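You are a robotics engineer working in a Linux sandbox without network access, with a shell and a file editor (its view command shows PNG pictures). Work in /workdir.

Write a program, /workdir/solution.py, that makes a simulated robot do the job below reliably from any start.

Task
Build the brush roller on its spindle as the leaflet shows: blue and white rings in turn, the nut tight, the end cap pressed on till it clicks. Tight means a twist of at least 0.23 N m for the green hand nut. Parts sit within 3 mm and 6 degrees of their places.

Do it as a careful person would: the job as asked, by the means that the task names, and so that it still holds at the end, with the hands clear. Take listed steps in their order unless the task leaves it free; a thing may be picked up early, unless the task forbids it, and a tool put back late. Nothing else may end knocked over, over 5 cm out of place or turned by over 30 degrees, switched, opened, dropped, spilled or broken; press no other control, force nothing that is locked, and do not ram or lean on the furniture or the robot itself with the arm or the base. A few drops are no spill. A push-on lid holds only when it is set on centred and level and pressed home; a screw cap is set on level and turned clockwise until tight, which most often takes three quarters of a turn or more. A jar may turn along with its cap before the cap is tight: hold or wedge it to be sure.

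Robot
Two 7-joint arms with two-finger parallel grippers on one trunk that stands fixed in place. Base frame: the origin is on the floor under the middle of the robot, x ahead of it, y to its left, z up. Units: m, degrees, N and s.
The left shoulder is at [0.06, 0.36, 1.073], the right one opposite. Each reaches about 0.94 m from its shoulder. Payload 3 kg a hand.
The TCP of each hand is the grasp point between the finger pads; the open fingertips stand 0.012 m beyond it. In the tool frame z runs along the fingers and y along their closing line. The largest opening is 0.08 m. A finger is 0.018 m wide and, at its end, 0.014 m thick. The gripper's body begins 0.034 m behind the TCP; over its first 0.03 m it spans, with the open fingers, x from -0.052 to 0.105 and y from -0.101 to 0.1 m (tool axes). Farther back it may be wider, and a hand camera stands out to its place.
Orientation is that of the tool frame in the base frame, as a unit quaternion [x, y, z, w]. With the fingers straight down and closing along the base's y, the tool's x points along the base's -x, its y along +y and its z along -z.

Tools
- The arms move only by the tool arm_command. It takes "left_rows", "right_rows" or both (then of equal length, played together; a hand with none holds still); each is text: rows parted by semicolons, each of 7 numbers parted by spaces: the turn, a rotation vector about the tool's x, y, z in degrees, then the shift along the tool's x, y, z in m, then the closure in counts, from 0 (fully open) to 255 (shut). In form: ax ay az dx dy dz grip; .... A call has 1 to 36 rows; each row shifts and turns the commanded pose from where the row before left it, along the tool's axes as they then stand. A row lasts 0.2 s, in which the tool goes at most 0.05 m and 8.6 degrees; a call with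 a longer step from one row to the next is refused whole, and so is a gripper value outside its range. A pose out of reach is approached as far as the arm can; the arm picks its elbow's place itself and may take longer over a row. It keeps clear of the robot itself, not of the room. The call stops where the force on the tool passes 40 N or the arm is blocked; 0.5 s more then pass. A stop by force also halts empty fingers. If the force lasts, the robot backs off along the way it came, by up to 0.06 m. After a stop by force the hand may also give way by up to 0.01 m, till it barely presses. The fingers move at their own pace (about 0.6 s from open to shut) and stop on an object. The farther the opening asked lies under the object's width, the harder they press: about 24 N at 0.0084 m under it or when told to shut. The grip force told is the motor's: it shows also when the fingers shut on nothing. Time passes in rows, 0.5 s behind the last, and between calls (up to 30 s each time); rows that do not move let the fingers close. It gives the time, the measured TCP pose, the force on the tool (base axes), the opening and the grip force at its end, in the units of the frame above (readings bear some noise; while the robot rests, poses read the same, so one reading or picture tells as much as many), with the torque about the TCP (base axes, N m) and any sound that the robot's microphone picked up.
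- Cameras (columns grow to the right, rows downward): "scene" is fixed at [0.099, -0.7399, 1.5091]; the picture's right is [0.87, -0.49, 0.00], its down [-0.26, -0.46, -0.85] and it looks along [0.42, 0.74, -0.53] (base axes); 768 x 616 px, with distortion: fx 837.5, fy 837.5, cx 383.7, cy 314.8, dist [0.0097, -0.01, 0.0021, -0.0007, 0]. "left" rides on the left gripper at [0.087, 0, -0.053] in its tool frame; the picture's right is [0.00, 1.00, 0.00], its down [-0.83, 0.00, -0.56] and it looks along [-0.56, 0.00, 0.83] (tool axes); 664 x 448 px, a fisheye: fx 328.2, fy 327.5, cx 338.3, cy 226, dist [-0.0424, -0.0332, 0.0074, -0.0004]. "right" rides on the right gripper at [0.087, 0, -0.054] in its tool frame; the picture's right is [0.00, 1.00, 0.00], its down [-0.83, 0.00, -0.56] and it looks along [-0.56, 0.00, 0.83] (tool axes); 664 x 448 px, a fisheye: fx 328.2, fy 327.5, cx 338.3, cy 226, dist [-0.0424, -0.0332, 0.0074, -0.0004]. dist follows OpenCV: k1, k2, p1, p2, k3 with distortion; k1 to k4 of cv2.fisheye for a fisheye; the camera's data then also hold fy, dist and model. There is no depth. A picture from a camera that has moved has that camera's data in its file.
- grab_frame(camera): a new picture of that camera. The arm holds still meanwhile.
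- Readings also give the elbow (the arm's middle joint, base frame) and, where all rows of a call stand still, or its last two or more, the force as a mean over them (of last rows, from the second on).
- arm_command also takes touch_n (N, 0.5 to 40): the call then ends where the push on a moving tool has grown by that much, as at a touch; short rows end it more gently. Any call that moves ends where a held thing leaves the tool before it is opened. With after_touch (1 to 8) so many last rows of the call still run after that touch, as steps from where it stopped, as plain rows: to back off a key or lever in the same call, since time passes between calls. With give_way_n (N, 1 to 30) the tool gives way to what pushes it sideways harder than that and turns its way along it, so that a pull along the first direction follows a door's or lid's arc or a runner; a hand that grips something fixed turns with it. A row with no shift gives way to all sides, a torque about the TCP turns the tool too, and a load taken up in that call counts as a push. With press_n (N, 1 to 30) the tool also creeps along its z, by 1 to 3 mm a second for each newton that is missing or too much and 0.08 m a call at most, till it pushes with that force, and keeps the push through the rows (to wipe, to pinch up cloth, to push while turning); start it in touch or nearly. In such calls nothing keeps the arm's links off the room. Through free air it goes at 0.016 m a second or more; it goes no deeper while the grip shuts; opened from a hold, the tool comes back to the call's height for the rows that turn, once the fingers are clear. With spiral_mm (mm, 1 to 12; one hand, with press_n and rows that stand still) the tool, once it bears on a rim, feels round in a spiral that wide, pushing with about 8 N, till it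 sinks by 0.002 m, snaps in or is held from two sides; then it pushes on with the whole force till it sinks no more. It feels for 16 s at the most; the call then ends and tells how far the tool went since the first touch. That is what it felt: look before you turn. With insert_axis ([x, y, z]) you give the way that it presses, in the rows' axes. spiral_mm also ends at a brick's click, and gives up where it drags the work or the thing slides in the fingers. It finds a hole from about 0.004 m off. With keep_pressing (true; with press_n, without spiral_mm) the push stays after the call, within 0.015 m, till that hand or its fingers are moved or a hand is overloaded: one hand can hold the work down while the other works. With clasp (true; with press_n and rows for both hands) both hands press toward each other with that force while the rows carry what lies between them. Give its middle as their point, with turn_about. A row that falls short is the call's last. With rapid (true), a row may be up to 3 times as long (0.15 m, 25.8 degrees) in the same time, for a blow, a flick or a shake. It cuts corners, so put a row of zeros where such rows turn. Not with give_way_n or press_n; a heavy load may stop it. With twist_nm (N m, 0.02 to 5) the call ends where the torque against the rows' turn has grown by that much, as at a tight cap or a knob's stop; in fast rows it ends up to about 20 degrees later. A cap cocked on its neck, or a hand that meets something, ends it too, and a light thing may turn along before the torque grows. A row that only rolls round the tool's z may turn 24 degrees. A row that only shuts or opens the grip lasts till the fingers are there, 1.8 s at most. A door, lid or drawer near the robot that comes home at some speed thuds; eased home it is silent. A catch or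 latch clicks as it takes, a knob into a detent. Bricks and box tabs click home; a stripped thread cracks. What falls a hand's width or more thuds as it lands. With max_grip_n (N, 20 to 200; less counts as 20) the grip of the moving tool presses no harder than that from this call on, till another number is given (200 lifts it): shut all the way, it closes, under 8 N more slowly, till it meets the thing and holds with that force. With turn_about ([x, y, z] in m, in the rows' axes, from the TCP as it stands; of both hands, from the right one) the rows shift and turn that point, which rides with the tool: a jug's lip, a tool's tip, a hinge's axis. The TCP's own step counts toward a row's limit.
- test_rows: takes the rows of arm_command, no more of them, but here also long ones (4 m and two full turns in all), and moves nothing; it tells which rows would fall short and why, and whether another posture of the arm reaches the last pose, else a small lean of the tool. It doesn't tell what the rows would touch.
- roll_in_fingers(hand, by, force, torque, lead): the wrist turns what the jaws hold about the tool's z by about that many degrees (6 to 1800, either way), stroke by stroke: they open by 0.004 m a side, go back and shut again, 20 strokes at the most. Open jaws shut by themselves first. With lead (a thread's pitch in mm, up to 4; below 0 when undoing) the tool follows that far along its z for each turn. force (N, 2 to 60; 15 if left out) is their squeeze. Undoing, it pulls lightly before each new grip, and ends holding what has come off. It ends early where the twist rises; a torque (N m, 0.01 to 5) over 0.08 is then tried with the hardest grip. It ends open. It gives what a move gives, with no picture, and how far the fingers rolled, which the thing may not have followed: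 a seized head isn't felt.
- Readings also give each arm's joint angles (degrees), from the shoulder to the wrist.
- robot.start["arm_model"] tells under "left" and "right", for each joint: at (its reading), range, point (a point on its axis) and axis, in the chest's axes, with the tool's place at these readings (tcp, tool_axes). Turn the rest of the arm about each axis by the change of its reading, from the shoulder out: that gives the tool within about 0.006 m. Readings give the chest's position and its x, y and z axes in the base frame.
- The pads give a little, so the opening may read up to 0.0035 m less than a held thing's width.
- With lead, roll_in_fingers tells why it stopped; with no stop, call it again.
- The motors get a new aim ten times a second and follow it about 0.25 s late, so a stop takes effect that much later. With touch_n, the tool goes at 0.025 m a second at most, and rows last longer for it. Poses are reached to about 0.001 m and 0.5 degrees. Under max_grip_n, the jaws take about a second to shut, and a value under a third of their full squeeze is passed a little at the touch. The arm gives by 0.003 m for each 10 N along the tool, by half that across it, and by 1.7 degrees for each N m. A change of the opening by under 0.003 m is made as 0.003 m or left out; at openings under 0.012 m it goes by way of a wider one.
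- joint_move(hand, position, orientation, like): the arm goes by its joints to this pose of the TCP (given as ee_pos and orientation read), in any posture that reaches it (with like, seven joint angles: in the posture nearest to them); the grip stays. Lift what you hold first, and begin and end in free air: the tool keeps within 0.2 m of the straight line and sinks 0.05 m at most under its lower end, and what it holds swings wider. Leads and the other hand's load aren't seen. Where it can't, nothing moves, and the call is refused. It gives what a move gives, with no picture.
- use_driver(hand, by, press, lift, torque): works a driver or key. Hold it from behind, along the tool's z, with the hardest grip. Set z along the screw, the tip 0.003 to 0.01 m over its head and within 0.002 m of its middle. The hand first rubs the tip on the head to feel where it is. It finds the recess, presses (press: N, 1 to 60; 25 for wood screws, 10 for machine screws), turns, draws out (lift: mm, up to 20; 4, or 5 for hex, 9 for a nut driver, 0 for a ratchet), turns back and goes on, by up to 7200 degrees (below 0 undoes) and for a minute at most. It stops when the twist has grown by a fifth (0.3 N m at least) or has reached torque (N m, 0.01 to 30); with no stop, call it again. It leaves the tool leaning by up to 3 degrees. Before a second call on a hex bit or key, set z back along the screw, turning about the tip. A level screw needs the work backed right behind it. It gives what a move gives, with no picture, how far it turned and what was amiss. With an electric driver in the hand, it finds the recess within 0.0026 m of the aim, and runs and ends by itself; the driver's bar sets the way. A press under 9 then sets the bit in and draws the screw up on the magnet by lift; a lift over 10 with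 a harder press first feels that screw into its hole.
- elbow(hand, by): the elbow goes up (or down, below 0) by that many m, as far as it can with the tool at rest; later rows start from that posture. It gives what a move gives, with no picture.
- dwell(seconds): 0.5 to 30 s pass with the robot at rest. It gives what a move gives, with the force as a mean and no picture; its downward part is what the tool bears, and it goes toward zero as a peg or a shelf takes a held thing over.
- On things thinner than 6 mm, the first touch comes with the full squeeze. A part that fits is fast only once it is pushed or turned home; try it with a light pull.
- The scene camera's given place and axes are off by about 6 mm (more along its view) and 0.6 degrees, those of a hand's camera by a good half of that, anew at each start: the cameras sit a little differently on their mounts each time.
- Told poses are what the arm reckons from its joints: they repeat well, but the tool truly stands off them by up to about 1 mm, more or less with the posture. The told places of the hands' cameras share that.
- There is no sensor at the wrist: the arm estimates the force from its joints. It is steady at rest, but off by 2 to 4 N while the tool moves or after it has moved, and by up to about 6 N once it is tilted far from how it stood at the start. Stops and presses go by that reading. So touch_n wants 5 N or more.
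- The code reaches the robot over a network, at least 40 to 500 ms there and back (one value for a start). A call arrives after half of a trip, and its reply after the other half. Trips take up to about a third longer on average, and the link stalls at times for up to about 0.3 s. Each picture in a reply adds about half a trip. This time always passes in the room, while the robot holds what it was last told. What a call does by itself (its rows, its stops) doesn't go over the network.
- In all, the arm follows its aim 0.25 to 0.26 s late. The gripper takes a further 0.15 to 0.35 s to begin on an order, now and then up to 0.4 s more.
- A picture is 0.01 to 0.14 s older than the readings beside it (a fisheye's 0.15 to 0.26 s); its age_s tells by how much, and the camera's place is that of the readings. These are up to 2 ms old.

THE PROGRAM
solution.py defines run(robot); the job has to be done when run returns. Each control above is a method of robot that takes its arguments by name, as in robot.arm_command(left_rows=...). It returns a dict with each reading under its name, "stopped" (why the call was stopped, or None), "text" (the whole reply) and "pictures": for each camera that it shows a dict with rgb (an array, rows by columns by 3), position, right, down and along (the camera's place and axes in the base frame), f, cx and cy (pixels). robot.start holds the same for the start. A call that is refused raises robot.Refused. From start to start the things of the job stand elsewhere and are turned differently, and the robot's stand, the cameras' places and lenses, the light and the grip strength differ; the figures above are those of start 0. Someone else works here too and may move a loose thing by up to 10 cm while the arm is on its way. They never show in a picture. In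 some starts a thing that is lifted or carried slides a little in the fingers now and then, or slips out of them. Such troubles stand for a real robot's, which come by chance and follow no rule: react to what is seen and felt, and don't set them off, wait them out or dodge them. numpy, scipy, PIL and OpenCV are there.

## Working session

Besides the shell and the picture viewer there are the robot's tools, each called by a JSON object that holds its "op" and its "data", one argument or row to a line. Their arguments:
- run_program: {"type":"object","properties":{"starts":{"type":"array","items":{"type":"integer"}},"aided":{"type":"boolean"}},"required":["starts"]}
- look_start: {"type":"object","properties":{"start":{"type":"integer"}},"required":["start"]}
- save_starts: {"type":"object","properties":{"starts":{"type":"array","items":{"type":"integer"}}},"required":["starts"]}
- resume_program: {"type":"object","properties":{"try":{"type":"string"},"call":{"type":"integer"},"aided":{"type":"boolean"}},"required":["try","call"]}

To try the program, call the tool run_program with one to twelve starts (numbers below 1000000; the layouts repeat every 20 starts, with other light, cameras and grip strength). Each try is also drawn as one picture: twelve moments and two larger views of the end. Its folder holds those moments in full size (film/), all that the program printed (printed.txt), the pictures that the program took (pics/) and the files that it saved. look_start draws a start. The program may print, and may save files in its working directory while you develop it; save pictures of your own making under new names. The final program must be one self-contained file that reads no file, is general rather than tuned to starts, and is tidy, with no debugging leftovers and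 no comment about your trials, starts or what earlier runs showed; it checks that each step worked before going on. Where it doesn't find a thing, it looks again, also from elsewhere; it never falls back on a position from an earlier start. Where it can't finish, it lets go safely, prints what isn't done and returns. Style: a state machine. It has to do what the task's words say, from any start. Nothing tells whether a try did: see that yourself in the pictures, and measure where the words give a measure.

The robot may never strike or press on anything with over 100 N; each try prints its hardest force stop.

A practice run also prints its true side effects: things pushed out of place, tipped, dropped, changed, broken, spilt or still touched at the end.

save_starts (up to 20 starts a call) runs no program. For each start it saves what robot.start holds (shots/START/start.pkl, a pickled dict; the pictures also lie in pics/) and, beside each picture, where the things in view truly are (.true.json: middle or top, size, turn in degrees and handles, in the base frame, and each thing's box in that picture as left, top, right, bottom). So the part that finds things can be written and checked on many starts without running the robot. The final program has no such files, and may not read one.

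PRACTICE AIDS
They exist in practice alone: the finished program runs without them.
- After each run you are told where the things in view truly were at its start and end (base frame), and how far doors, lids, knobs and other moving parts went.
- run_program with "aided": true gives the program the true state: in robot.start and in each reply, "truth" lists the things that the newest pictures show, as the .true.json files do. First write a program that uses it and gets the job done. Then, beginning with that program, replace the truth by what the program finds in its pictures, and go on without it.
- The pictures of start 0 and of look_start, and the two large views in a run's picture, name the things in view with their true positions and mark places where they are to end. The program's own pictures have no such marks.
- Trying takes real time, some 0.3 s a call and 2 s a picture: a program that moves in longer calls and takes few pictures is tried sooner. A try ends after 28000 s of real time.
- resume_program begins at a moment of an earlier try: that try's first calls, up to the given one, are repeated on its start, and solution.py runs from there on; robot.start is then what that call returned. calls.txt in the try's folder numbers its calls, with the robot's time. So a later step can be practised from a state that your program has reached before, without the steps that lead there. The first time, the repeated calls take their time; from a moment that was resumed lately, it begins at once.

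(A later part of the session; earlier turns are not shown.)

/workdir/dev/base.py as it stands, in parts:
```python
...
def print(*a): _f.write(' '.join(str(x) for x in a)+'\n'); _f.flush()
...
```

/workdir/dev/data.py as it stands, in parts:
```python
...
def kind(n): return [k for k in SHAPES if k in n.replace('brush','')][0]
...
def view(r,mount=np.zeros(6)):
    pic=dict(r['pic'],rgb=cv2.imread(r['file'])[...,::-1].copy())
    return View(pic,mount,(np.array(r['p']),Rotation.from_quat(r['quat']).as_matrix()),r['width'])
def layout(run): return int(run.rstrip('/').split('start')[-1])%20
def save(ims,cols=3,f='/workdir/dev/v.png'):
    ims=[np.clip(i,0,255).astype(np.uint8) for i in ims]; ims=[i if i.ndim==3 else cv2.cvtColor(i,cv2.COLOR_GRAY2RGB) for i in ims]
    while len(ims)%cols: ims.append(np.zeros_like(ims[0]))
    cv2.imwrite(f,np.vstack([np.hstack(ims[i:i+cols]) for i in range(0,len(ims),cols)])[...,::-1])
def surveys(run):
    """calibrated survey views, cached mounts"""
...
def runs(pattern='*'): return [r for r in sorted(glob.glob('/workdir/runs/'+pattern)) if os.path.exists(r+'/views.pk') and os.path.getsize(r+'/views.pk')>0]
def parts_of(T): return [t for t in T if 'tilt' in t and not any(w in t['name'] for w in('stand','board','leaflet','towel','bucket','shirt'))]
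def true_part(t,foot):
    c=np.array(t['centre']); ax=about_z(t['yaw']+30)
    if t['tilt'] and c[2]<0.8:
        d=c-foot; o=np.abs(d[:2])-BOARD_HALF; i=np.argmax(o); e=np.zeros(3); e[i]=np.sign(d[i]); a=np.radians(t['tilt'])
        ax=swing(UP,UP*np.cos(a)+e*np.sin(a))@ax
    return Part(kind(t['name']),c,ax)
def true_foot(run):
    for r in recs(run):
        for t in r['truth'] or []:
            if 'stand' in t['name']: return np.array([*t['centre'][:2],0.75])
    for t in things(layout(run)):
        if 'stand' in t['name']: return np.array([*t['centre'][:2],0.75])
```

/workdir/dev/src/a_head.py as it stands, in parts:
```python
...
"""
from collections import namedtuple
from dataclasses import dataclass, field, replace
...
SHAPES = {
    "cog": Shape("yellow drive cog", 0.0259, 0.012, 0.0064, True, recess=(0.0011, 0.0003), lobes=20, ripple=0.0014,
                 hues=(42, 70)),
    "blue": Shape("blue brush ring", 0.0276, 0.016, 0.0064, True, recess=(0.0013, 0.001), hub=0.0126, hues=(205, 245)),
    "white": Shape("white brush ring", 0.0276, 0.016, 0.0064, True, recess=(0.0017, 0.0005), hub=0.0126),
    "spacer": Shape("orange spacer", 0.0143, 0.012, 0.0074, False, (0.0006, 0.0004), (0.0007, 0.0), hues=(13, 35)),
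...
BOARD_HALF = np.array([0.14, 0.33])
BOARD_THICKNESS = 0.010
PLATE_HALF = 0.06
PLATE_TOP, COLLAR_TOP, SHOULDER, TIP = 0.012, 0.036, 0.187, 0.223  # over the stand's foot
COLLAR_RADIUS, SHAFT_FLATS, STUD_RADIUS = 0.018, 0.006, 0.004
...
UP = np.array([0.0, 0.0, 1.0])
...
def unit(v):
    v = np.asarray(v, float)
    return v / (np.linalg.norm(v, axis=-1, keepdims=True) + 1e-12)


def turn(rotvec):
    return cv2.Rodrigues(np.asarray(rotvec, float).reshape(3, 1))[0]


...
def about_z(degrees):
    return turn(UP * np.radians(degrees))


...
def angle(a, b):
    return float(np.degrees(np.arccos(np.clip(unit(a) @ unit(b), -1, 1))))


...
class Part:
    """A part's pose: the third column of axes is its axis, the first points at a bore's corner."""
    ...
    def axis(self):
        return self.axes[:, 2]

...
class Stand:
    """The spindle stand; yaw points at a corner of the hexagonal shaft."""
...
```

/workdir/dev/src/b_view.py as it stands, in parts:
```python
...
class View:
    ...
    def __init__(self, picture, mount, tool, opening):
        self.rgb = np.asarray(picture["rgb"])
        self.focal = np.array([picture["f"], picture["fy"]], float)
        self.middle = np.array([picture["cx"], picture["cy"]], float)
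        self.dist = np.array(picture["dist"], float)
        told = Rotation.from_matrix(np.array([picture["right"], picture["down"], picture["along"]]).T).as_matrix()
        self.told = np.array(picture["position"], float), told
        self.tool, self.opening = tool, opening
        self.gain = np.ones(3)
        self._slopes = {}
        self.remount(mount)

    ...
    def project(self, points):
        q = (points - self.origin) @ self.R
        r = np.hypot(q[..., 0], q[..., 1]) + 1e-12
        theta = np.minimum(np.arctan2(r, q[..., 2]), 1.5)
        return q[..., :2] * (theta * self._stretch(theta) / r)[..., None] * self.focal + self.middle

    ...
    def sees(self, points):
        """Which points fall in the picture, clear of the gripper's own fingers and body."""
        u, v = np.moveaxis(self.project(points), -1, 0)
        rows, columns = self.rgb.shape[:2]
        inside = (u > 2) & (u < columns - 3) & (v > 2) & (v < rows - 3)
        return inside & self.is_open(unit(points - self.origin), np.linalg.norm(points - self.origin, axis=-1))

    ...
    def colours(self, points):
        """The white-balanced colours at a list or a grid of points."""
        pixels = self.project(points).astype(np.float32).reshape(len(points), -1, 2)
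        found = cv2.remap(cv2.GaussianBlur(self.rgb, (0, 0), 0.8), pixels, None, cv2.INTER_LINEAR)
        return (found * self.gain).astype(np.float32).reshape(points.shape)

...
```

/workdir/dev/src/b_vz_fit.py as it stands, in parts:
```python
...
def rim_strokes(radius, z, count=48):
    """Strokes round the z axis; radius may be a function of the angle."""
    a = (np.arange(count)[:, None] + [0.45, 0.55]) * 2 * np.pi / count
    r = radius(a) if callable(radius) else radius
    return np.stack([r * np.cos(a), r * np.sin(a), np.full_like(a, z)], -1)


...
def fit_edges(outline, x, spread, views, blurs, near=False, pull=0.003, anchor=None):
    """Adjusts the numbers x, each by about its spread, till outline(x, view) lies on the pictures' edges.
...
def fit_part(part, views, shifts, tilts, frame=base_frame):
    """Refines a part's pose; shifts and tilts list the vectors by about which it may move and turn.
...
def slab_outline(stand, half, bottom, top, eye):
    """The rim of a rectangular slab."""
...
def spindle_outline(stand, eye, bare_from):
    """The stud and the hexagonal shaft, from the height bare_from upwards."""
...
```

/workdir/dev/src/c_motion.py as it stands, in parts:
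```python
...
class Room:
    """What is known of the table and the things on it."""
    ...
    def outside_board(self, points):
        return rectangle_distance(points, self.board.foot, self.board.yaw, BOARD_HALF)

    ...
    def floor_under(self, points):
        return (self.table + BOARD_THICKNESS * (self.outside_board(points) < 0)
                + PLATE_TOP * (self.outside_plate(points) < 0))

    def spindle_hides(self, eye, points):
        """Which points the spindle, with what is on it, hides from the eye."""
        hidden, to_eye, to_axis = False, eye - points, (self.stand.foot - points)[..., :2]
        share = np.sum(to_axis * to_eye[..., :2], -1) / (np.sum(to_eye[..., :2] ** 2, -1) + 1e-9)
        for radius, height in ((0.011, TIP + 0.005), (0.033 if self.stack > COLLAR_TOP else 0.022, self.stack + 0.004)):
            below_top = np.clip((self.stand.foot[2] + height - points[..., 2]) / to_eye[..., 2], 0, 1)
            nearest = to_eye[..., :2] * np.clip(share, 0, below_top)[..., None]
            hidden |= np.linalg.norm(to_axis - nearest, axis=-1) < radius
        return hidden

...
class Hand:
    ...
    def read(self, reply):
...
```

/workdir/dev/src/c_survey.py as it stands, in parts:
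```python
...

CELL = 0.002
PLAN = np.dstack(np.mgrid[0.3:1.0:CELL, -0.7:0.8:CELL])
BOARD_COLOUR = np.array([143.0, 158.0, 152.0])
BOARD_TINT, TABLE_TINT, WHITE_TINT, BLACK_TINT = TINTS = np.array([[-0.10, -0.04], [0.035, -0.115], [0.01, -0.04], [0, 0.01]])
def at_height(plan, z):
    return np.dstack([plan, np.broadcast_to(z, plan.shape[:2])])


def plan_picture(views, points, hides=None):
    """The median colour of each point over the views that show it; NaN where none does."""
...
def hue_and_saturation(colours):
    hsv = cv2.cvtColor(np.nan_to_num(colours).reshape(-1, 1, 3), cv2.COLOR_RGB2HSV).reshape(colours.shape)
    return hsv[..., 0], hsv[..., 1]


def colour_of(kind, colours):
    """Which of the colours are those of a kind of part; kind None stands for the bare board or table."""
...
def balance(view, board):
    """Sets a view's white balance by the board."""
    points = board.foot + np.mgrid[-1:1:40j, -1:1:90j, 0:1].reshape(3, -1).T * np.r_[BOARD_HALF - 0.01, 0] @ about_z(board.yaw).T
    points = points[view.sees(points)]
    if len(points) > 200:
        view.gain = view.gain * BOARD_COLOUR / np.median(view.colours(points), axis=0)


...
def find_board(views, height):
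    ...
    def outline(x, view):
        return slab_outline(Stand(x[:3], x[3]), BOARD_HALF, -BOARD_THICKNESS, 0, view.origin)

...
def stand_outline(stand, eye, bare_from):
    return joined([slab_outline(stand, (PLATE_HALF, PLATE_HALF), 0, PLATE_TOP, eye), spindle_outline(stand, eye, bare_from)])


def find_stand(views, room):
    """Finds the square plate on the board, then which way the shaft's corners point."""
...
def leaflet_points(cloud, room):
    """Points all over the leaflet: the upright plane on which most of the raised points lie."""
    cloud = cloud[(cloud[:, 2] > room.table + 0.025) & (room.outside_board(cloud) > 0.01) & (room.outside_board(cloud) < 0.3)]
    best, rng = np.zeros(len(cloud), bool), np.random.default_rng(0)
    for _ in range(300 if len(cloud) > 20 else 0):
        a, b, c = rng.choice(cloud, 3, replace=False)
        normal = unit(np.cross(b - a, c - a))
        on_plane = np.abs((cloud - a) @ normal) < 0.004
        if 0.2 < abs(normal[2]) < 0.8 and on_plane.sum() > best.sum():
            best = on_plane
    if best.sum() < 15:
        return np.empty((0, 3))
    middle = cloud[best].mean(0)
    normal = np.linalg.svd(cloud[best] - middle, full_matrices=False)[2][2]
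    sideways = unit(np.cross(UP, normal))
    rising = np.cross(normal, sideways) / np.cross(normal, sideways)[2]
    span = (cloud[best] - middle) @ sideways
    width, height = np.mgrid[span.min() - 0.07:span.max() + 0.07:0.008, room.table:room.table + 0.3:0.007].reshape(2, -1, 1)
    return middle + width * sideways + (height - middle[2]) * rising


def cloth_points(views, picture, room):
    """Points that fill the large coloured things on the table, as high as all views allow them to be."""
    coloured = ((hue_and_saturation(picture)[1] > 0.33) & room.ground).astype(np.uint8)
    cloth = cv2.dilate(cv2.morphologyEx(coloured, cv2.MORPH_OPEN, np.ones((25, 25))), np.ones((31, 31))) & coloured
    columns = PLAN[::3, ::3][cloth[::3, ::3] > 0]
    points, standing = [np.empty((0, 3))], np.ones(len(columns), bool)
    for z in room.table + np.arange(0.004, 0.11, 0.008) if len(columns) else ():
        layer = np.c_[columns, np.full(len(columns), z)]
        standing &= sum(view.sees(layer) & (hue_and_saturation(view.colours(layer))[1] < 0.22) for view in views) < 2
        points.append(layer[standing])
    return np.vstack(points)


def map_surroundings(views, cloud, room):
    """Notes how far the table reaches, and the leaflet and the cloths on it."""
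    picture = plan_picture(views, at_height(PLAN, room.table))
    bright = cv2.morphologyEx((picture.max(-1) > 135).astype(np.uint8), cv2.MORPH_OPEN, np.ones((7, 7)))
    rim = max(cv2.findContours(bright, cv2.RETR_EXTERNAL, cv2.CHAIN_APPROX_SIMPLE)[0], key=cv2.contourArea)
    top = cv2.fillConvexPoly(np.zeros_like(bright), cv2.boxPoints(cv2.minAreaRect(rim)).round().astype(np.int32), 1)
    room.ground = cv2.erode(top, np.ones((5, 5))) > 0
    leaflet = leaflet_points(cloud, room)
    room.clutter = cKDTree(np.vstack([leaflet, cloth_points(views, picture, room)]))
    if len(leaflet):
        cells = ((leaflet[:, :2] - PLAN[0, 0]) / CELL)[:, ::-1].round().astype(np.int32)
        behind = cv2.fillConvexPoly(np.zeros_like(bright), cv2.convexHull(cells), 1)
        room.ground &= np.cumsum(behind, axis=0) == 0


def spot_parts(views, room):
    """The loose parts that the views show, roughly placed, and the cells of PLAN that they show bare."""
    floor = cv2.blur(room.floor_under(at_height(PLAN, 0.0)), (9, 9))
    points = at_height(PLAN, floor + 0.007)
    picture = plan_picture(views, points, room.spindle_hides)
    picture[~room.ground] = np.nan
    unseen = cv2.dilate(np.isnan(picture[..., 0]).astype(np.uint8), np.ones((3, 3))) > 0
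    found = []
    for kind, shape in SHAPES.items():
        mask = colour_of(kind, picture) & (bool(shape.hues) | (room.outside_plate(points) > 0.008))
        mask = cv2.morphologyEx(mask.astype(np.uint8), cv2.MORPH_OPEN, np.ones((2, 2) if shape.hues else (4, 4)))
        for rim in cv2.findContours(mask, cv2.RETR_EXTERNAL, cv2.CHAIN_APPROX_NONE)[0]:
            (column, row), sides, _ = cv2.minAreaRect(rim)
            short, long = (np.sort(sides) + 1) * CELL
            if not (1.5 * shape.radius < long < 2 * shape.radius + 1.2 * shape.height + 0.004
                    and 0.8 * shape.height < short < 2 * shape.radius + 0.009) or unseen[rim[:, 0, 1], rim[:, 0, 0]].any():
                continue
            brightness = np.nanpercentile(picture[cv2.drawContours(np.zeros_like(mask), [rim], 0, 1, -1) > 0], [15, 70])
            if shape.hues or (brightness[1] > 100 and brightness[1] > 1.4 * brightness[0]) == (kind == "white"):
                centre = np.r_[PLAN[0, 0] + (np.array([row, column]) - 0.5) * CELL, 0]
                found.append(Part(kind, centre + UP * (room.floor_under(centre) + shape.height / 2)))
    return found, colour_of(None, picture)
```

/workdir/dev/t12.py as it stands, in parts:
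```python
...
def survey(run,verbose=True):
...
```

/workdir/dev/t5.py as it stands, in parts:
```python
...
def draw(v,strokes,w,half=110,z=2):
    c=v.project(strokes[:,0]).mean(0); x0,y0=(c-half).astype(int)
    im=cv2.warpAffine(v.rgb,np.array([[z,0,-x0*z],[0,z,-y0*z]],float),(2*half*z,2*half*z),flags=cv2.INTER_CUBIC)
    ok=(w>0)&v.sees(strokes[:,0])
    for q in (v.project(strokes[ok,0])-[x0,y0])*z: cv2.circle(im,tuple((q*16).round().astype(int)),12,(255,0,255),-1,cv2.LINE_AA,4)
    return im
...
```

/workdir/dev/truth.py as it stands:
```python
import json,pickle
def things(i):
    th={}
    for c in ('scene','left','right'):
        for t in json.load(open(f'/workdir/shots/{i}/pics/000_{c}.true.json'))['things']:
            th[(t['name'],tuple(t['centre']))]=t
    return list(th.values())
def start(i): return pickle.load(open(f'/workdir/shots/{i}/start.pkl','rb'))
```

View /workdir/dev/v.png

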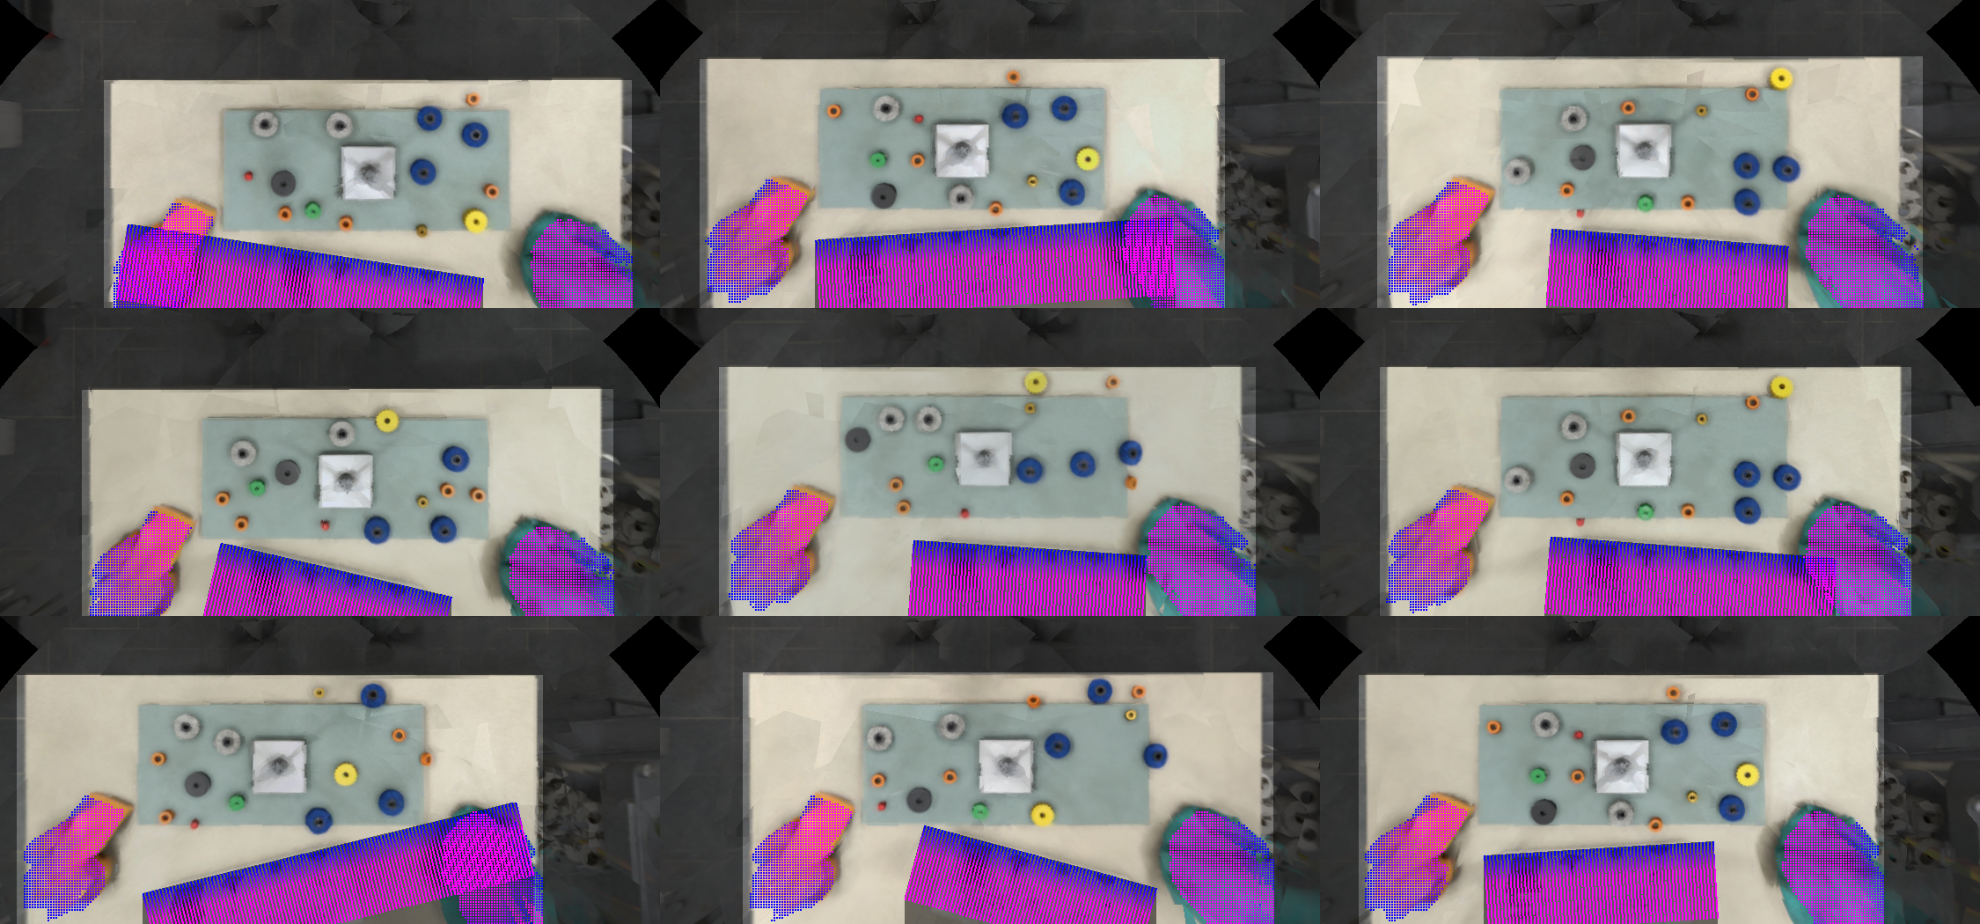

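```bash
cd /workdir/dev; cat > t13.py <<'EOF'
from t12 import *
ims=[]
for run in runs('00[678]*'):
    r,V,M=survey(run,False); foot=true_foot(run); views=V['left']+V['right']
    def outline(x, view): return stand_outline(Stand(x[:3], x[3]), view.origin, r.stack)
    x,q=fit_edges(outline,[*r.stand.foot,r.stand.yaw],[0.002,0.002,0.003,1.5],views,(2,1.2,0.7))
    def o2(x, view): return spindle_outline(Stand(x[:3], r.stand.yaw), view.origin, r.stack)
    x2,q2=fit_edges(o2,r.stand.foot,[0.002,0.002,0.003],views,(2,1.2,0.7))
    def o3(x, view): return slab_outline(Stand(x[:3], x[3]), BOARD_HALF+x[4], -x[5], 0, view.origin)
    x3,q3=fit_edges(o3,[*r.board.foot,0,0,0.01],[0.002,0.002,0.003,1,0.002,0.003],views,(2,1.2,0.7))
    def o4(x, view): return slab_outline(Stand(x[:3], x[3]), np.array([PLATE_HALF,PLATE_HALF])+x[4], PLATE_TOP-x[5], PLATE_TOP, view.origin)
    x4,q4=fit_edges(o4,[*r.stand.foot,r.stand.yaw,0,0.012],[0.002,0.002,0.003,1,0.002,0.003],views,(2,1.2,0.7))
    cl=np.vstack([M[h][1] for h in M]); c=cl[(np.abs(cl[:,2]-0.74)<0.006)&(r.outside_board(cl)>0.02)]
    print(run[-7:],((x[:3]-foot)*1000).round(1),x[3].round(1),round(q,2),'spindle',((x2-foot)*1000).round(1),round(q2,2),'board',((x3[:3]-foot)*1000).round(1),(x3[4:]*1000).round(1),round(q3,2),'plate',((x4[:3]-foot)*1000).round(1),x4[3].round(1),(x4[4:]*1000).round(1),round(q4,2),len(c),np.median(c[:,2]).round(4))
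v=views[4]
ims=[draw(v,*stand_outline(Stand(foot,0),v.origin,r.stack),half=150,z=2) for v in (views[0],views[4],views[9])]
save(ims)
EOF
python t13.py
```

```text
start20 [0.1 0.3 1.2] -0.2 0.33 spindle [ 0.  -0.  -2.2] 0.32 board [-0.2  0.7 -2.2] [-0.6 10.2] 0.29 plate [-0.3  0.6  3.2] -0.1 [-0.8  3.3] 0.45 21 0.7432
start26 [-0.4 -0.3  2.1] -0.2 0.37 spindle [-0.4 -0.3 -0.9] 0.36 board [-0.9 -0.  -2.1] [-0.1 10.2] 0.29 plate [-0.5 -0.3  3.6] -0.2 [-0.9  3.6] 0.5 12 0.741
start31 [ 0.2 -0.2  0.9] 0.0 0.35 spindle [ 0.1 -0.1 -0.5] 0.33 board [-0.2  0.1 -2.6] [ 0.4 10.3] 0.28 plate [ 0.  -0.3  3.1] 0.0 [-0.7  3.7] 0.46 21 0.743
start37 [ 1.2  0.  -0.2] -0.0 0.37 spindle [ 1.1  0.3 -3.5] 0.36 board [ 0.1 -0.2 -2.6] [ 0.  10.3] 0.3 plate [ 1.1 -0.3  1.4] -0.1 [-0.6  2.8] 0.49 16 0.741
_start1 [-0.3  0.6  2.2] -0.4 0.31 spindle [-0.4  0.8 -1.6] 0.31 board [ 0.3  0.6 -2.1] [-0.1 10.3] 0.25 plate [-0.2  0.3  4.3] -0.4 [-0.8  4.3] 0.41 13 0.7427
start11 [1.  0.5 1. ] 0.3 0.36 spindle [ 1.   0.5 -0.5] 0.35 board [ 0.6  0.9 -2. ] [0.4 9.9] 0.29 plate [0.9 0.4 2.7] 0.1 [-0.7  3.1] 0.48 10 0.7426
start12 [-0.  -0.2  2.7] 0.0 0.36 spindle [-0.4  0.2 -0.8] 0.39 board [ 0.2 -0.3 -2.1] [-0.2  9.9] 0.29 plate [-0.3 -0.8  4.4] -0.0 [-0.9  3.3] 0.47 18 0.7412
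start43 [-0.6  1.   2.6] 0.3 0.35 spindle [-0.4  0.8 -0.3] 0.33 board [-1.1  1.3 -2.2] [-0.1 10.2] 0.27 plate [-1.1  1.2  4.2] 0.3 [-0.9  3.7] 0.47 15 0.7414
start46 [-0.5 -0.2  2. ] -0.1 0.35 spindle [-0.6  0.7 -0.8] 0.35 board [-0.7 -0.9 -2.7] [ 0.1 10.1] 0.3 plate [-0.7 -0.7  4.1] -0.0 [-1.1  3.2] 0.5 11 0.742
start57 [ 0.8  0.1 -0.2] 0.1 0.35 spindle [ 1.1  0.1 -1.3] 0.33 board [-0.8 -0.1 -1.9] [-0.2  9.9] 0.28 plate [0.1 0.1 1.6] 0.0 [-0.5  2.7] 0.46 18 0.7421
```

View /workdir/dev/v.png

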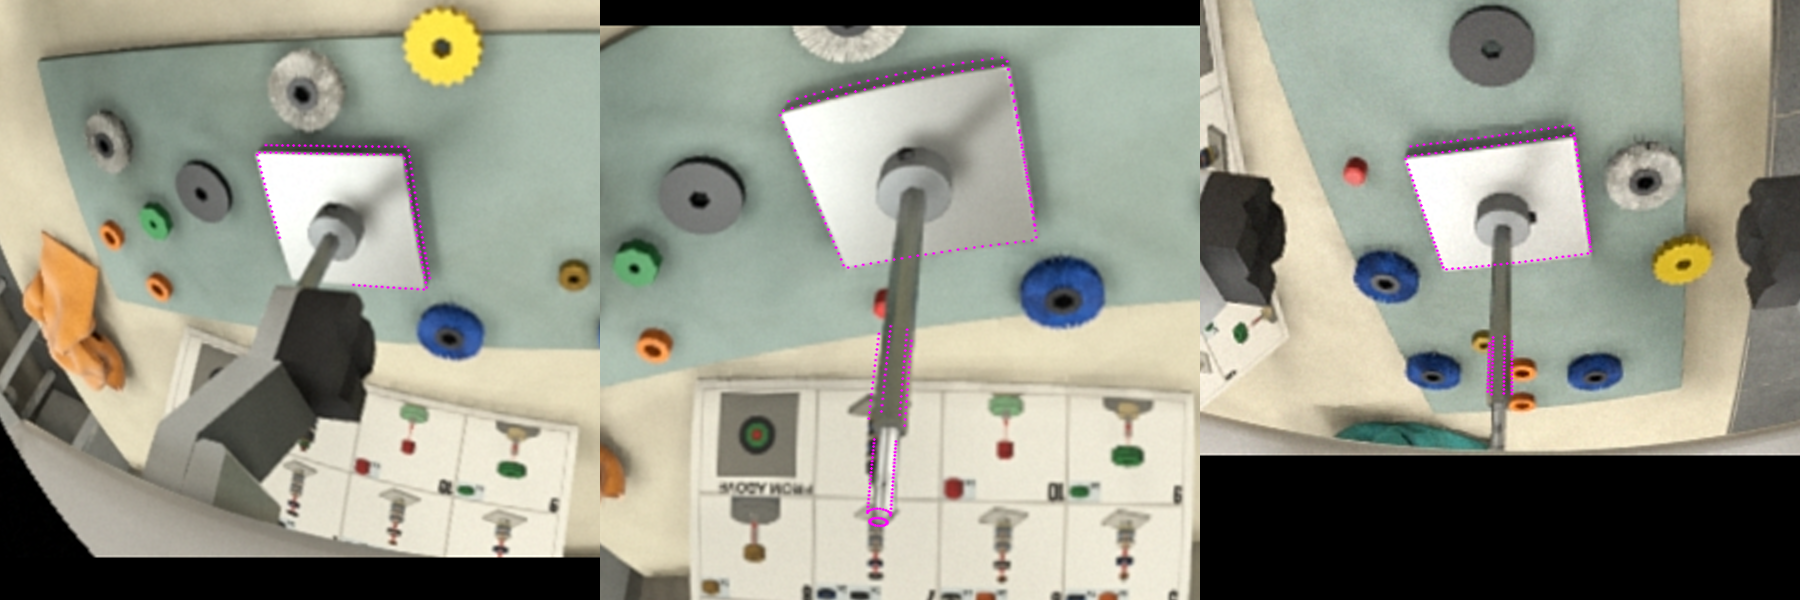

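```bash
cd /workdir/dev; python - <<'EOF'
from data import *
for t in things(0):
    if 'tilt' not in t or any(w in t['name'] for w in('stand','board','leaflet','towel')): print(t)
print([t for t in things(0) if 'nut' in t['name']])
import collections
for i in range(20):
    foot=[t for t in things(i) if 'stand' in t['name']][0]['centre']
    print(i,foot[:2],[(kind(t['name']),t['tilt'],np.round(np.array(t['centre'])-[foot[0],foot[1],0],3).tolist()) for t in parts_of(things(i)) if t['tilt']])
EOF
cat t_plan.py
```

```text
{'name': 'spindle stand', 'centre': [0.69, 0.135, 0.861], 'size': [0.12, 0.12, 0.223], 'yaw': -90.0, 'tilt': 0, 'foot_top_z': [0.75, 0.973], 'box': [405, 242, 487, 334]}
{'name': 'scrubber roller kit board', 'centre': [0.69, 0.135, 0.745], 'size': [0.66, 0.28, 0.01], 'yaw': -90.0, 'tilt': 0, 'foot_top_z': [0.74, 0.75], 'box': [240, 195, 599, 319]}
[{'name': 'green hand nut', 'centre': [0.775, 0.01, 0.757], 'size': [0.036, 0.036, 0.015], 'yaw': -90.0, 'tilt': 0, 'foot_top_z': [0.75, 0.765], 'box': [361, 299, 380, 317]}]
0 [0.69, 0.135] []
1 [0.64, 0.035] [('blue', 21, [-0.012, 0.333, 0.757]), ('spacer', 32, [0.057, 0.337, 0.753])]
2 [0.69, 0.135] []
3 [0.64, 0.085] [('blue', 16, [-0.021, 0.341, 0.755]), ('spacer', 38, [-0.145, 0.062, 0.754])]
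4 [0.69, 0.135] [('cog', 15, [-0.153, 0.165, 0.753]), ('blue', 15, [-0.152, 0.257, 0.755])]
5 [0.64, 0.085] []
6 [0.64, -0.015] []
7 [0.64, 0.035] []
8 [0.64, 0.035] []
9 [0.64, 0.035] [('blue', 11, [-0.165, 0.264, 0.753])]
10 [0.74, -0.015] [('bush', 30, [-0.021, 0.34, 0.751])]
11 [0.64, 0.035] [('cog', 13, [-0.161, 0.313, 0.751])]
12 [0.64, -0.065] [('blue', 13, [-0.16, 0.213, 0.754]), ('spacer', 41, [-0.015, 0.335, 0.754])]
13 [0.64, 0.035] []
14 [0.64, -0.065] [('blue', 13, [-0.157, 0.269, 0.754])]
15 [0.64, 0.035] [('spacer', 26, [-0.15, 0.118, 0.752])]
16 [0.69, 0.085] [('blue', 10, [-0.168, 0.232, 0.753]), ('blue', 14, [-0.154, 0.324, 0.755])]
17 [0.69, 0.085] []
18 [0.64, -0.015] [('blue', 11, [-0.165, 0.3, 0.753])]
19 [0.69, 0.085] [('blue', 16, [-0.149, 0.324, 0.756])]
import time
from truth import *
exec(open('src/a_head.py').read()); exec(open('src/c_motion.py').read())
def kind(n): return [k for k in SHAPES if k in n.replace('brush','')][0]
def room_from_truth(T):
    r=Room(); st=[t for t in T if 'stand' in t['name']][0]
    r.stand=Stand(np.array([*st['centre'][:2],st['foot_top_z'][0]]),wrap(st['yaw']+30,60)); r.board=Stand(r.stand.foot.copy(),0.0)
    for t in T:
        if 'stand' in t['name'] or 'board' in t['name'] or 'towel' in t['name']: continue
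        c=np.array(t['centre']); ax=about_z(t['yaw']+30)
        if t['tilt']:
            d=c-r.board.foot; o=np.abs(d[:2])-BOARD_HALF; i=np.argmax(o); e=np.zeros(3); e[i]=np.sign(d[i]); a=np.radians(t['tilt'])
            ax=swing(UP,UP*np.cos(a)+e*np.sin(a))@ax
        r.parts.append(Part(kind(t['name']),c,ax))
    g=np.mgrid[0:0.3:0.01,-0.2:0.2:0.01].reshape(2,-1)
    r.clutter=cKDTree(r.stand.foot+np.c_[0.192+g[0]*0.5,g[1],g[0]*0.86])
    return r
if __name__=='__main__':
  class Rb: pass
  for i in range(20):
    rb=Rb(); rb.start=start(i); hands=[Hand(rb,'left'),Hand(rb,'right')]; r=room_from_truth(things(i)); out=[]; t=time.time()
    for k in ORDER:
        p=[p for p in r.parts if p.kind==k][0]
        g=plan_grasp(p,hands,r); r.parts.remove(p); r.stack+=p.shape.height
        if g is None: out.append(f'{k}:NONE'); continue
        lean=np.degrees(np.arcsin(g.R[:,0]@p.axis)); el=np.degrees(np.arcsin(g.hand.arm.forward(g.q_hover)[3][3,2]))
        if g.cost>5: out.append(f"{k}{'T' if p.axis[2]<0.99 else ''}:{g.hand.name[0]},y{bearing(-g.R[:,0]):.0f},l{lean:.0f},e{el:.0f},c{g.cost:.0f}")
    print(i,f'{time.time()-t:.0f}s',' '.join(out),flush=True)
```

```bash
cd /workdir/dev
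python - <<'EOF'
import re
s=open('src/c_survey.py').read()
i=s.index('def spot_parts')
s=s[:i].rstrip()+'\n'
s=s.replace('''        return slab_outline(Stand(x[:3], x[3]), BOARD_HALF, -BOARD_THICKNESS, 0, view.origin)''','''        return slab_outline(Stand(x[:3], x[3]), BOARD_HALF, -BOARD_THICKNESS - BOARD_BEVEL, -BOARD_BEVEL, view.origin)''')
s=s.replace('''    span = (cloud[best] - middle) @ sideways
    width, height = np.mgrid[span.min() - 0.07:span.max() + 0.07:0.008,''','''    span = np.sort((cloud[best] - middle) @ sideways)
    span = max((span[(span >= end) & (span < end + LEAFLET_WIDTH)] for end in span), key=len)
    width, height = np.mgrid[span[-1] - LEAFLET_WIDTH:span[0] + LEAFLET_WIDTH:0.008,''')
s=s.replace('''def cloth_points(views, picture, room):
    """Points that fill the large coloured things on the table, as high as all views allow them to be."""
    coloured = ((hue_and_saturation(picture)[1] > 0.33) & room.ground).astype(np.uint8)
    cloth = cv2.dilate(cv2.morphologyEx(coloured, cv2.MORPH_OPEN, np.ones((25, 25))), np.ones((31, 31))) & coloured
    columns = PLAN[::3, ::3][cloth[::3, ::3] > 0]
''','''def cloth_points(views, cloth, room):
    """Points that fill the cloths, as high as all views allow them to be."""
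    columns = PLAN[::3, ::3][cloth[::3, ::3]]
''')
s=s.replace("points.append(layer[standing])","points.append(layer[standing] - UP * CLOTH_GIVE)")
s=s.replace('''    leaflet = leaflet_points(cloud, room)
    room.clutter = cKDTree(np.vstack([leaflet, cloth_points(views, picture, room)]))
''','''    coloured = ((hue_and_saturation(picture)[1] > 0.33) & room.ground).astype(np.uint8)
    cloth = cv2.dilate(cv2.morphologyEx(coloured, cv2.MORPH_OPEN, np.ones((31, 31))), np.ones((41, 41))) & coloured > 0
    leaflet = leaflet_points(cloud, room)
    room.clutter = cKDTree(np.vstack([leaflet, cloth_points(views, cloth, room)]))
    room.ground &= ~cloth
''')
s=s.replace("CELL = 0.002\n","CELL = 0.002\nLEAFLET_WIDTH, CLOTH_GIVE = 0.41, 0.02\n")
open('src/c_survey.py','w').write(s)
s=open('src/a_head.py').read()
s=s.replace("BOARD_THICKNESS = 0.010","BOARD_THICKNESS, BOARD_BEVEL = 0.010, 0.0023").replace("TIP = 0.012, 0.036","TIP = 0.014, 0.036")
open('src/a_head.py','w').write(s)
EOF
cat > src/c_tparts.py <<'EOF'


# ---------------------------------------------------------------- finding the parts

def shows(view, part, room):
    """Whether all of a part lies in plain sight."""
    rim = part.centre + rim_strokes(part.shape.radius + 0.002, 0.0, 12)[:, 0] @ part.axes.T
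    return view.sees(rim).mean() > 0.8 and room.spindle_hides(view.origin, rim).mean() < 0.2


def likeness(part, views):
    """How well, from 0 to 1, the part's colour fills its place in the views and ends there."""
    shape, scores = part.shape, []
    faces = [-shape.height / 2 * 0.7, shape.height / 2 * 0.7]
    inner = np.vstack([rim_strokes(shape.radius * share, z, 24)[:, 0] for share in (0.68, 0.85) for z in faces])
    outer = np.vstack([rim_strokes(shape.radius + 0.003, z / 0.7 + np.copysign(0.003, z), 36)[:, 0] for z in faces])
    for view in views:
        inside, around = (part.centre + points @ part.axes.T for points in (inner, outer))
        around = around[cv2.convexHull(view.project(around).astype(np.float32), returnPoints=False).ravel()]
        scores.append(np.mean(colour_of(part.kind, view.colours(inside)))
                      - 0.7 * np.mean(colour_of(part.kind, view.colours(around))))
    return float(np.mean(scores))


def resting_poses(kind, spot, room):
    """The ways in which a part may lie at about a spot: flat, leaning on an edge, or on its rim."""
    r, half = SHAPES[kind].radius, SHAPES[kind].height / 2
    spot = spot * [1, 1, 0]
    floors = set(room.floor_under(spot + rim_strokes(0.006, 0.0, 4)[:, 0]))
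    poses = [Part(kind, spot + UP * (floor + half)) for floor in floors]
    for outside, low, step in ((room.outside_board, room.table, BOARD_THICKNESS),
                               (room.outside_plate, room.board.foot[2], PLATE_TOP)):
        outward = unit([*(outside(spot + 1e-4 * np.eye(3)[:2]) - outside(spot)), 0])
        for tilt in np.radians([11, 16, 23, 32, 42]):
            shift = step / np.tan(tilt) - r * np.cos(tilt) + half * np.sin(tilt) - outside(spot)
            if abs(shift) < 0.008 and step < 2 * r * np.sin(tilt):
                centre = spot + outward * shift + UP * (low + r * np.sin(tilt) + half * np.cos(tilt))
                poses.append(Part(kind, centre, turn(np.cross(UP, outward) * tilt)))
    return poses + [Part(kind, spot + UP * (max(floors) + r), about_z(yaw) @ turn([0, np.pi / 2, 0]))
                    for yaw in range(0, 180, 20)]


def refined(part, views, slack):
    """The part, fitted to the views; one that lies level stays so."""
    tilts = [] if abs(part.axis[2]) > 0.999 else [axis * 7 for axis in part.axes.T[:2]]
    return fit_part(part, views, np.diag([slack, slack, 0.002 if len(views) > 1 else 0.0005]), tilts)


def identify(kind, spot, views, room):
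    """The part of a kind that the views show at about a spot, if any."""
    poses = resting_poses(kind, spot, room)
    views = sorted((view for view in views if shows(view, poses[0], room)), key=lambda v: np.linalg.norm(v.origin - spot))[:4]
    if not views:
        return None
    for size in (0.005, 0.002):
        nudges = np.mgrid[-1:2, -1:2, 0:1].reshape(3, -1).T * size
        poses = [max((replace(pose, centre=pose.centre + nudge) for nudge in nudges), key=lambda p: likeness(p, views))
                 for pose in poses]
        best = max(likeness(pose, views) for pose in poses)
        poses = sorted((pose for pose in poses if likeness(pose, views) > max(0.3, best - 0.2)),
                       key=lambda pose: -likeness(pose, views) - 0.1 * abs(pose.axis[2]))[:4]
        if not poses:
            return None
    fits = [refined(pose, views, 0.002) for pose in poses]
    part = max(fits, key=lambda fit: fit.quality + 0.3 * likeness(fit, views) + 0.015 * (fit.axis[2] > 0.999))
    part.note=[(round(angle(f.axis,UP)),round(f.quality,2),round(likeness(f,views),2)) for f in fits]
    return part if part.quality > 0.25 and likeness(part, views) > 0.45 else None


def likely_spots(kind, picture, room):
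    """Where a plan picture has a patch of a part's colour and size, the likeliest first."""
    radius = SHAPES[kind].radius / CELL
    distance = np.hypot(*np.mgrid[-20:21, -20:21])
    inside, around = distance < radius + 0.5, np.abs(distance - radius - 4) < 2
    mask = (colour_of(kind, picture) & room.ground).astype(np.float32)
    response = cv2.filter2D(mask, -1, inside / inside.sum() - 0.8 * around / around.sum())
    for _ in range(8):
        row, column = np.unravel_index(response.argmax(), response.shape)
        if response[row, column] < 0.15:
            break
        cv2.circle(response, (int(column), int(row)), int(1.3 * radius), 0.0, -1)
        yield np.r_[PLAN[row, column], room.table]


def update_parts(views, room, kinds):
    """Forgets the parts that the views show to be gone, and looks in them for those of kinds that are missing."""
    for part in list(room.parts):
        plain = [view for view in views if shows(view, part, room)]
        if plain and max(likeness(part, [view]) for view in plain) < 0.3:
            room.parts.remove(part)
    points = at_height(PLAN, cv2.blur(room.floor_under(at_height(PLAN, 0.0)), (9, 9)) + 0.008)
    for group in [views] + [[view] for view in views if len(views) > 1]:
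        missing = Counter(kinds) - Counter(part.kind for part in room.parts)
        picture = plan_picture(group, points, room.spindle_hides) if missing else None
        for kind, count in missing.items():
            for spot in likely_spots(kind, picture, room):
                if count and room.is_vacant(spot) and (part := identify(kind, spot, views, room)) and room.is_vacant(part.centre):
                    room.parts.append(part)
                    count -= 1
EOF
python - <<'EOF'
s=open('src/a_head.py').read()
s=s.replace("from collections import namedtuple","from collections import Counter, namedtuple")
open('src/a_head.py','w').write(s)
s=open('src/c_motion.py').read()
s=s.replace('''    def spindle_hides(''','''    def is_vacant(self, spot):
        """Whether neither the spindle nor a known part stands at a spot."""
        taken = [(self.stand.foot, COLLAR_RADIUS + 0.005)] + [(part.centre, 0.7 * part.shape.radius) for part in self.parts]
        return all(np.linalg.norm((spot - centre)[:2]) > radius for centre, radius in taken)

    def spindle_hides(''')
open('src/c_motion.py','w').write(s)
s=open('src/b_view.py').read()
s=s.replace('''        found = cv2.remap(cv2.GaussianBlur(self.rgb, (0, 0), 0.8), pixels, None, cv2.INTER_LINEAR)''','''        found = cv2.remap(self._smooth, pixels, None, cv2.INTER_LINEAR)''')
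s=s.replace('''        self._slopes = {}
''','''        self._smooth, self._slopes = cv2.GaussianBlur(self.rgb, (0, 0), 0.8), {}
''')
open('src/b_view.py','w').write(s)
EOF
cat > t14.py <<'EOF'
from t7 import *
def survey(run,verbose=True):
    V,M=surveys(run); foot=true_foot(run); views=V['left']+V['right']; r=Room(); t0=time.time()
    r.board,qb=find_board(views,0.745)
    for v in views: balance(v,r.board)
    r.stand,qs=find_stand(views,r)
    map_surroundings(views,np.vstack([M[h][1] for h in M]),r)
    if verbose: print(run[-11:],'board',((r.board.foot-foot)*1000).round(1),round(r.board.yaw,1),round(qb,2),'stand',((r.stand.foot-foot)*1000).round(1),round(r.stand.yaw,1),round(qs,2))
    return r,V,M
if __name__=='__main__':
  # colours of white / disc on their faces and sides
  for run in runs('00[678]*'):
    r,V,M=survey(run); foot=true_foot(run); views=V['left']+V['right']
    T=[true_part(t,foot) for t in parts_of(things(layout(run)))]
    for k in ('white','disc'):
        p=[p for p in T if p.kind==k][0]; out=[]
        for v in views:
            if shows(v,p,r):
                c=v.colours(p.centre+np.vstack([rim_strokes(p.shape.radius*s,p.shape.height/2,24)[:,0] for s in(0.68,0.85)]))
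                out.append(np.percentile(c.mean(-1),[10,50,90]).round().astype(int).tolist())
        print('  ',k,str(out).replace(', ',' '))
EOF
python t14.py
```

```text
006_start20 board [-0.1  0.7 -0.6] 0.1 0.28 stand [ 0.1  0.3 -0.6] -0.3 0.33
   white [[146 169 188] [156 176 185] [165 184 194] [155 174 187] [119 152 167] [137 159 170] [142 155 176]]
   disc [[83 87 93] [64 72 77] [90 95 100] [95 102 105] [64 66 69] [64 68 74] [77 84 90] [87 94 102] [60 63 66] [67 71 76]]
006_start26 board [-0.9 -0.1 -0. ] -0.0 0.29 stand [-0.5 -0.3 -0. ] -0.3 0.37
   white [[142 158 179] [146 169 194] [126 148 183] [119 149 197] [143 156 170] [154 171 183] [158 168 183] [157 173 195]]
   disc [[69 73 85] [65 68 75] [60 63 68] [71 75 83] [66 68 70] [68 70 72] [73 80 86]]
006_start31 board [-0.1  0.1  0.2] 0.1 0.28 stand [ 0.1 -0.1  0.2] -0.5 0.35
   white [[143 186 197] [147 166 190] [129 160 172] [184 201 212] [150 165 178] [158 170 188] [156 172 189] [156 166 181] [156 166 181]]
   disc [[97 101 109] [105 117 127] [128 134 139] [68 69 71] [64 64 65] [70 72 76] [76 79 82] [75 81 91] [87 94 106]]
006_start37 board [ 0.1 -0.2 -0.3] 0.0 0.3 stand [ 1.   0.  -0.3] 0.2 0.36
   white [[131 160 175] [145 169 181] [154 182 194] [142 155 169] [129 149 170] [144 166 181] [146 158 171]]
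   disc [[102 108 116] [66 72 79] [61 65 69] [115 121 127] [109 114 120] [75 82 91] [92 100 109] [94 100 109] [68 71 73] [73 76 80]]
/007_start1 board [0.3 0.6 0. ] -0.1 0.25 stand [-0.2  0.5  0. ] -0.1 0.31
   white [[121 134 160] [104 122 153] [126 143 162] [153 169 179] [156 167 178] [163 174 182]]
   disc [[66 72 92] [53 56 82] [66 74 78] [97 107 119] [77 80 81] [75 78 82] [74 77 80] [100 109 120]]
007_start11 board [0.8 1.  0.7] 0.2 0.29 stand [0.8 0.5 0.7] 0.4 0.36
   white [[159 179 203] [151 170 191] [167 179 189] [154 167 181] [148 160 173] [149 168 184] [143 157 174] [148 164 179]]
   disc [[84 88 98] [91 102 110] [69 72 75] [68 70 72] [75 78 84] [80 85 89] [72 76 83] [80 87 95]]
007_start12 board [ 0.3 -0.3 -0.1] -0.2 0.29 stand [-0.4 -0.1 -0.1] -0.3 0.36
   white [[130 153 176] [121 152 184] [98 109 150] [147 165 176] [141 159 175] [153 166 175] [155 165 183] [150 165 181]]
   disc [[73 82 87] [70 76 82] [88 93 102] [73 78 85] [85 89 100] [77 83 92] [71 76 80] [116 122 128] [122 126 129]]
008_start43 board [-1.1  1.3 -0.1] 0.1 0.27 stand [-0.6  1.  -0.1] 0.6 0.34
   white [[102 131 154] [103 142 156] [110 129 140] [166 183 201] [149 164 179] [168 185 201] [176 188 201]]
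   disc [[89 93 105] [65 71 84] [96 101 107] [64 65 68] [64 66 69] [66 69 71] [75 80 84] [70 76 83] [87 97 108]]
008_start46 board [-0.8 -0.9 -0.3] 0.1 0.3 stand [-0.7 -0.3 -0.3] -0.0 0.35
   white [[150 165 189] [145 171 189] [126 157 192] [140 169 195] [156 168 186] [151 168 179] [156 174 186]]
   disc [[60 66 69] [56 62 66] [61 64 68] [69 73 79] [64 66 68] [67 69 71] [70 76 82]]
008_start57 board [-0.7 -0.2  0.1] 0.1 0.28 stand [ 0.3 -0.1  0.1] -0.0 0.34
   white [[147 159 183] [162 178 194] [177 187 197] [152 168 190] [145 164 173] [155 165 178] [150 167 184]]
   disc [[96 103 106] [68 73 78] [68 71 73] [108 112 117] [100 105 110] [67 72 79] [83 87 95] [86 89 93] [65 67 69] [69 71 75]]
```

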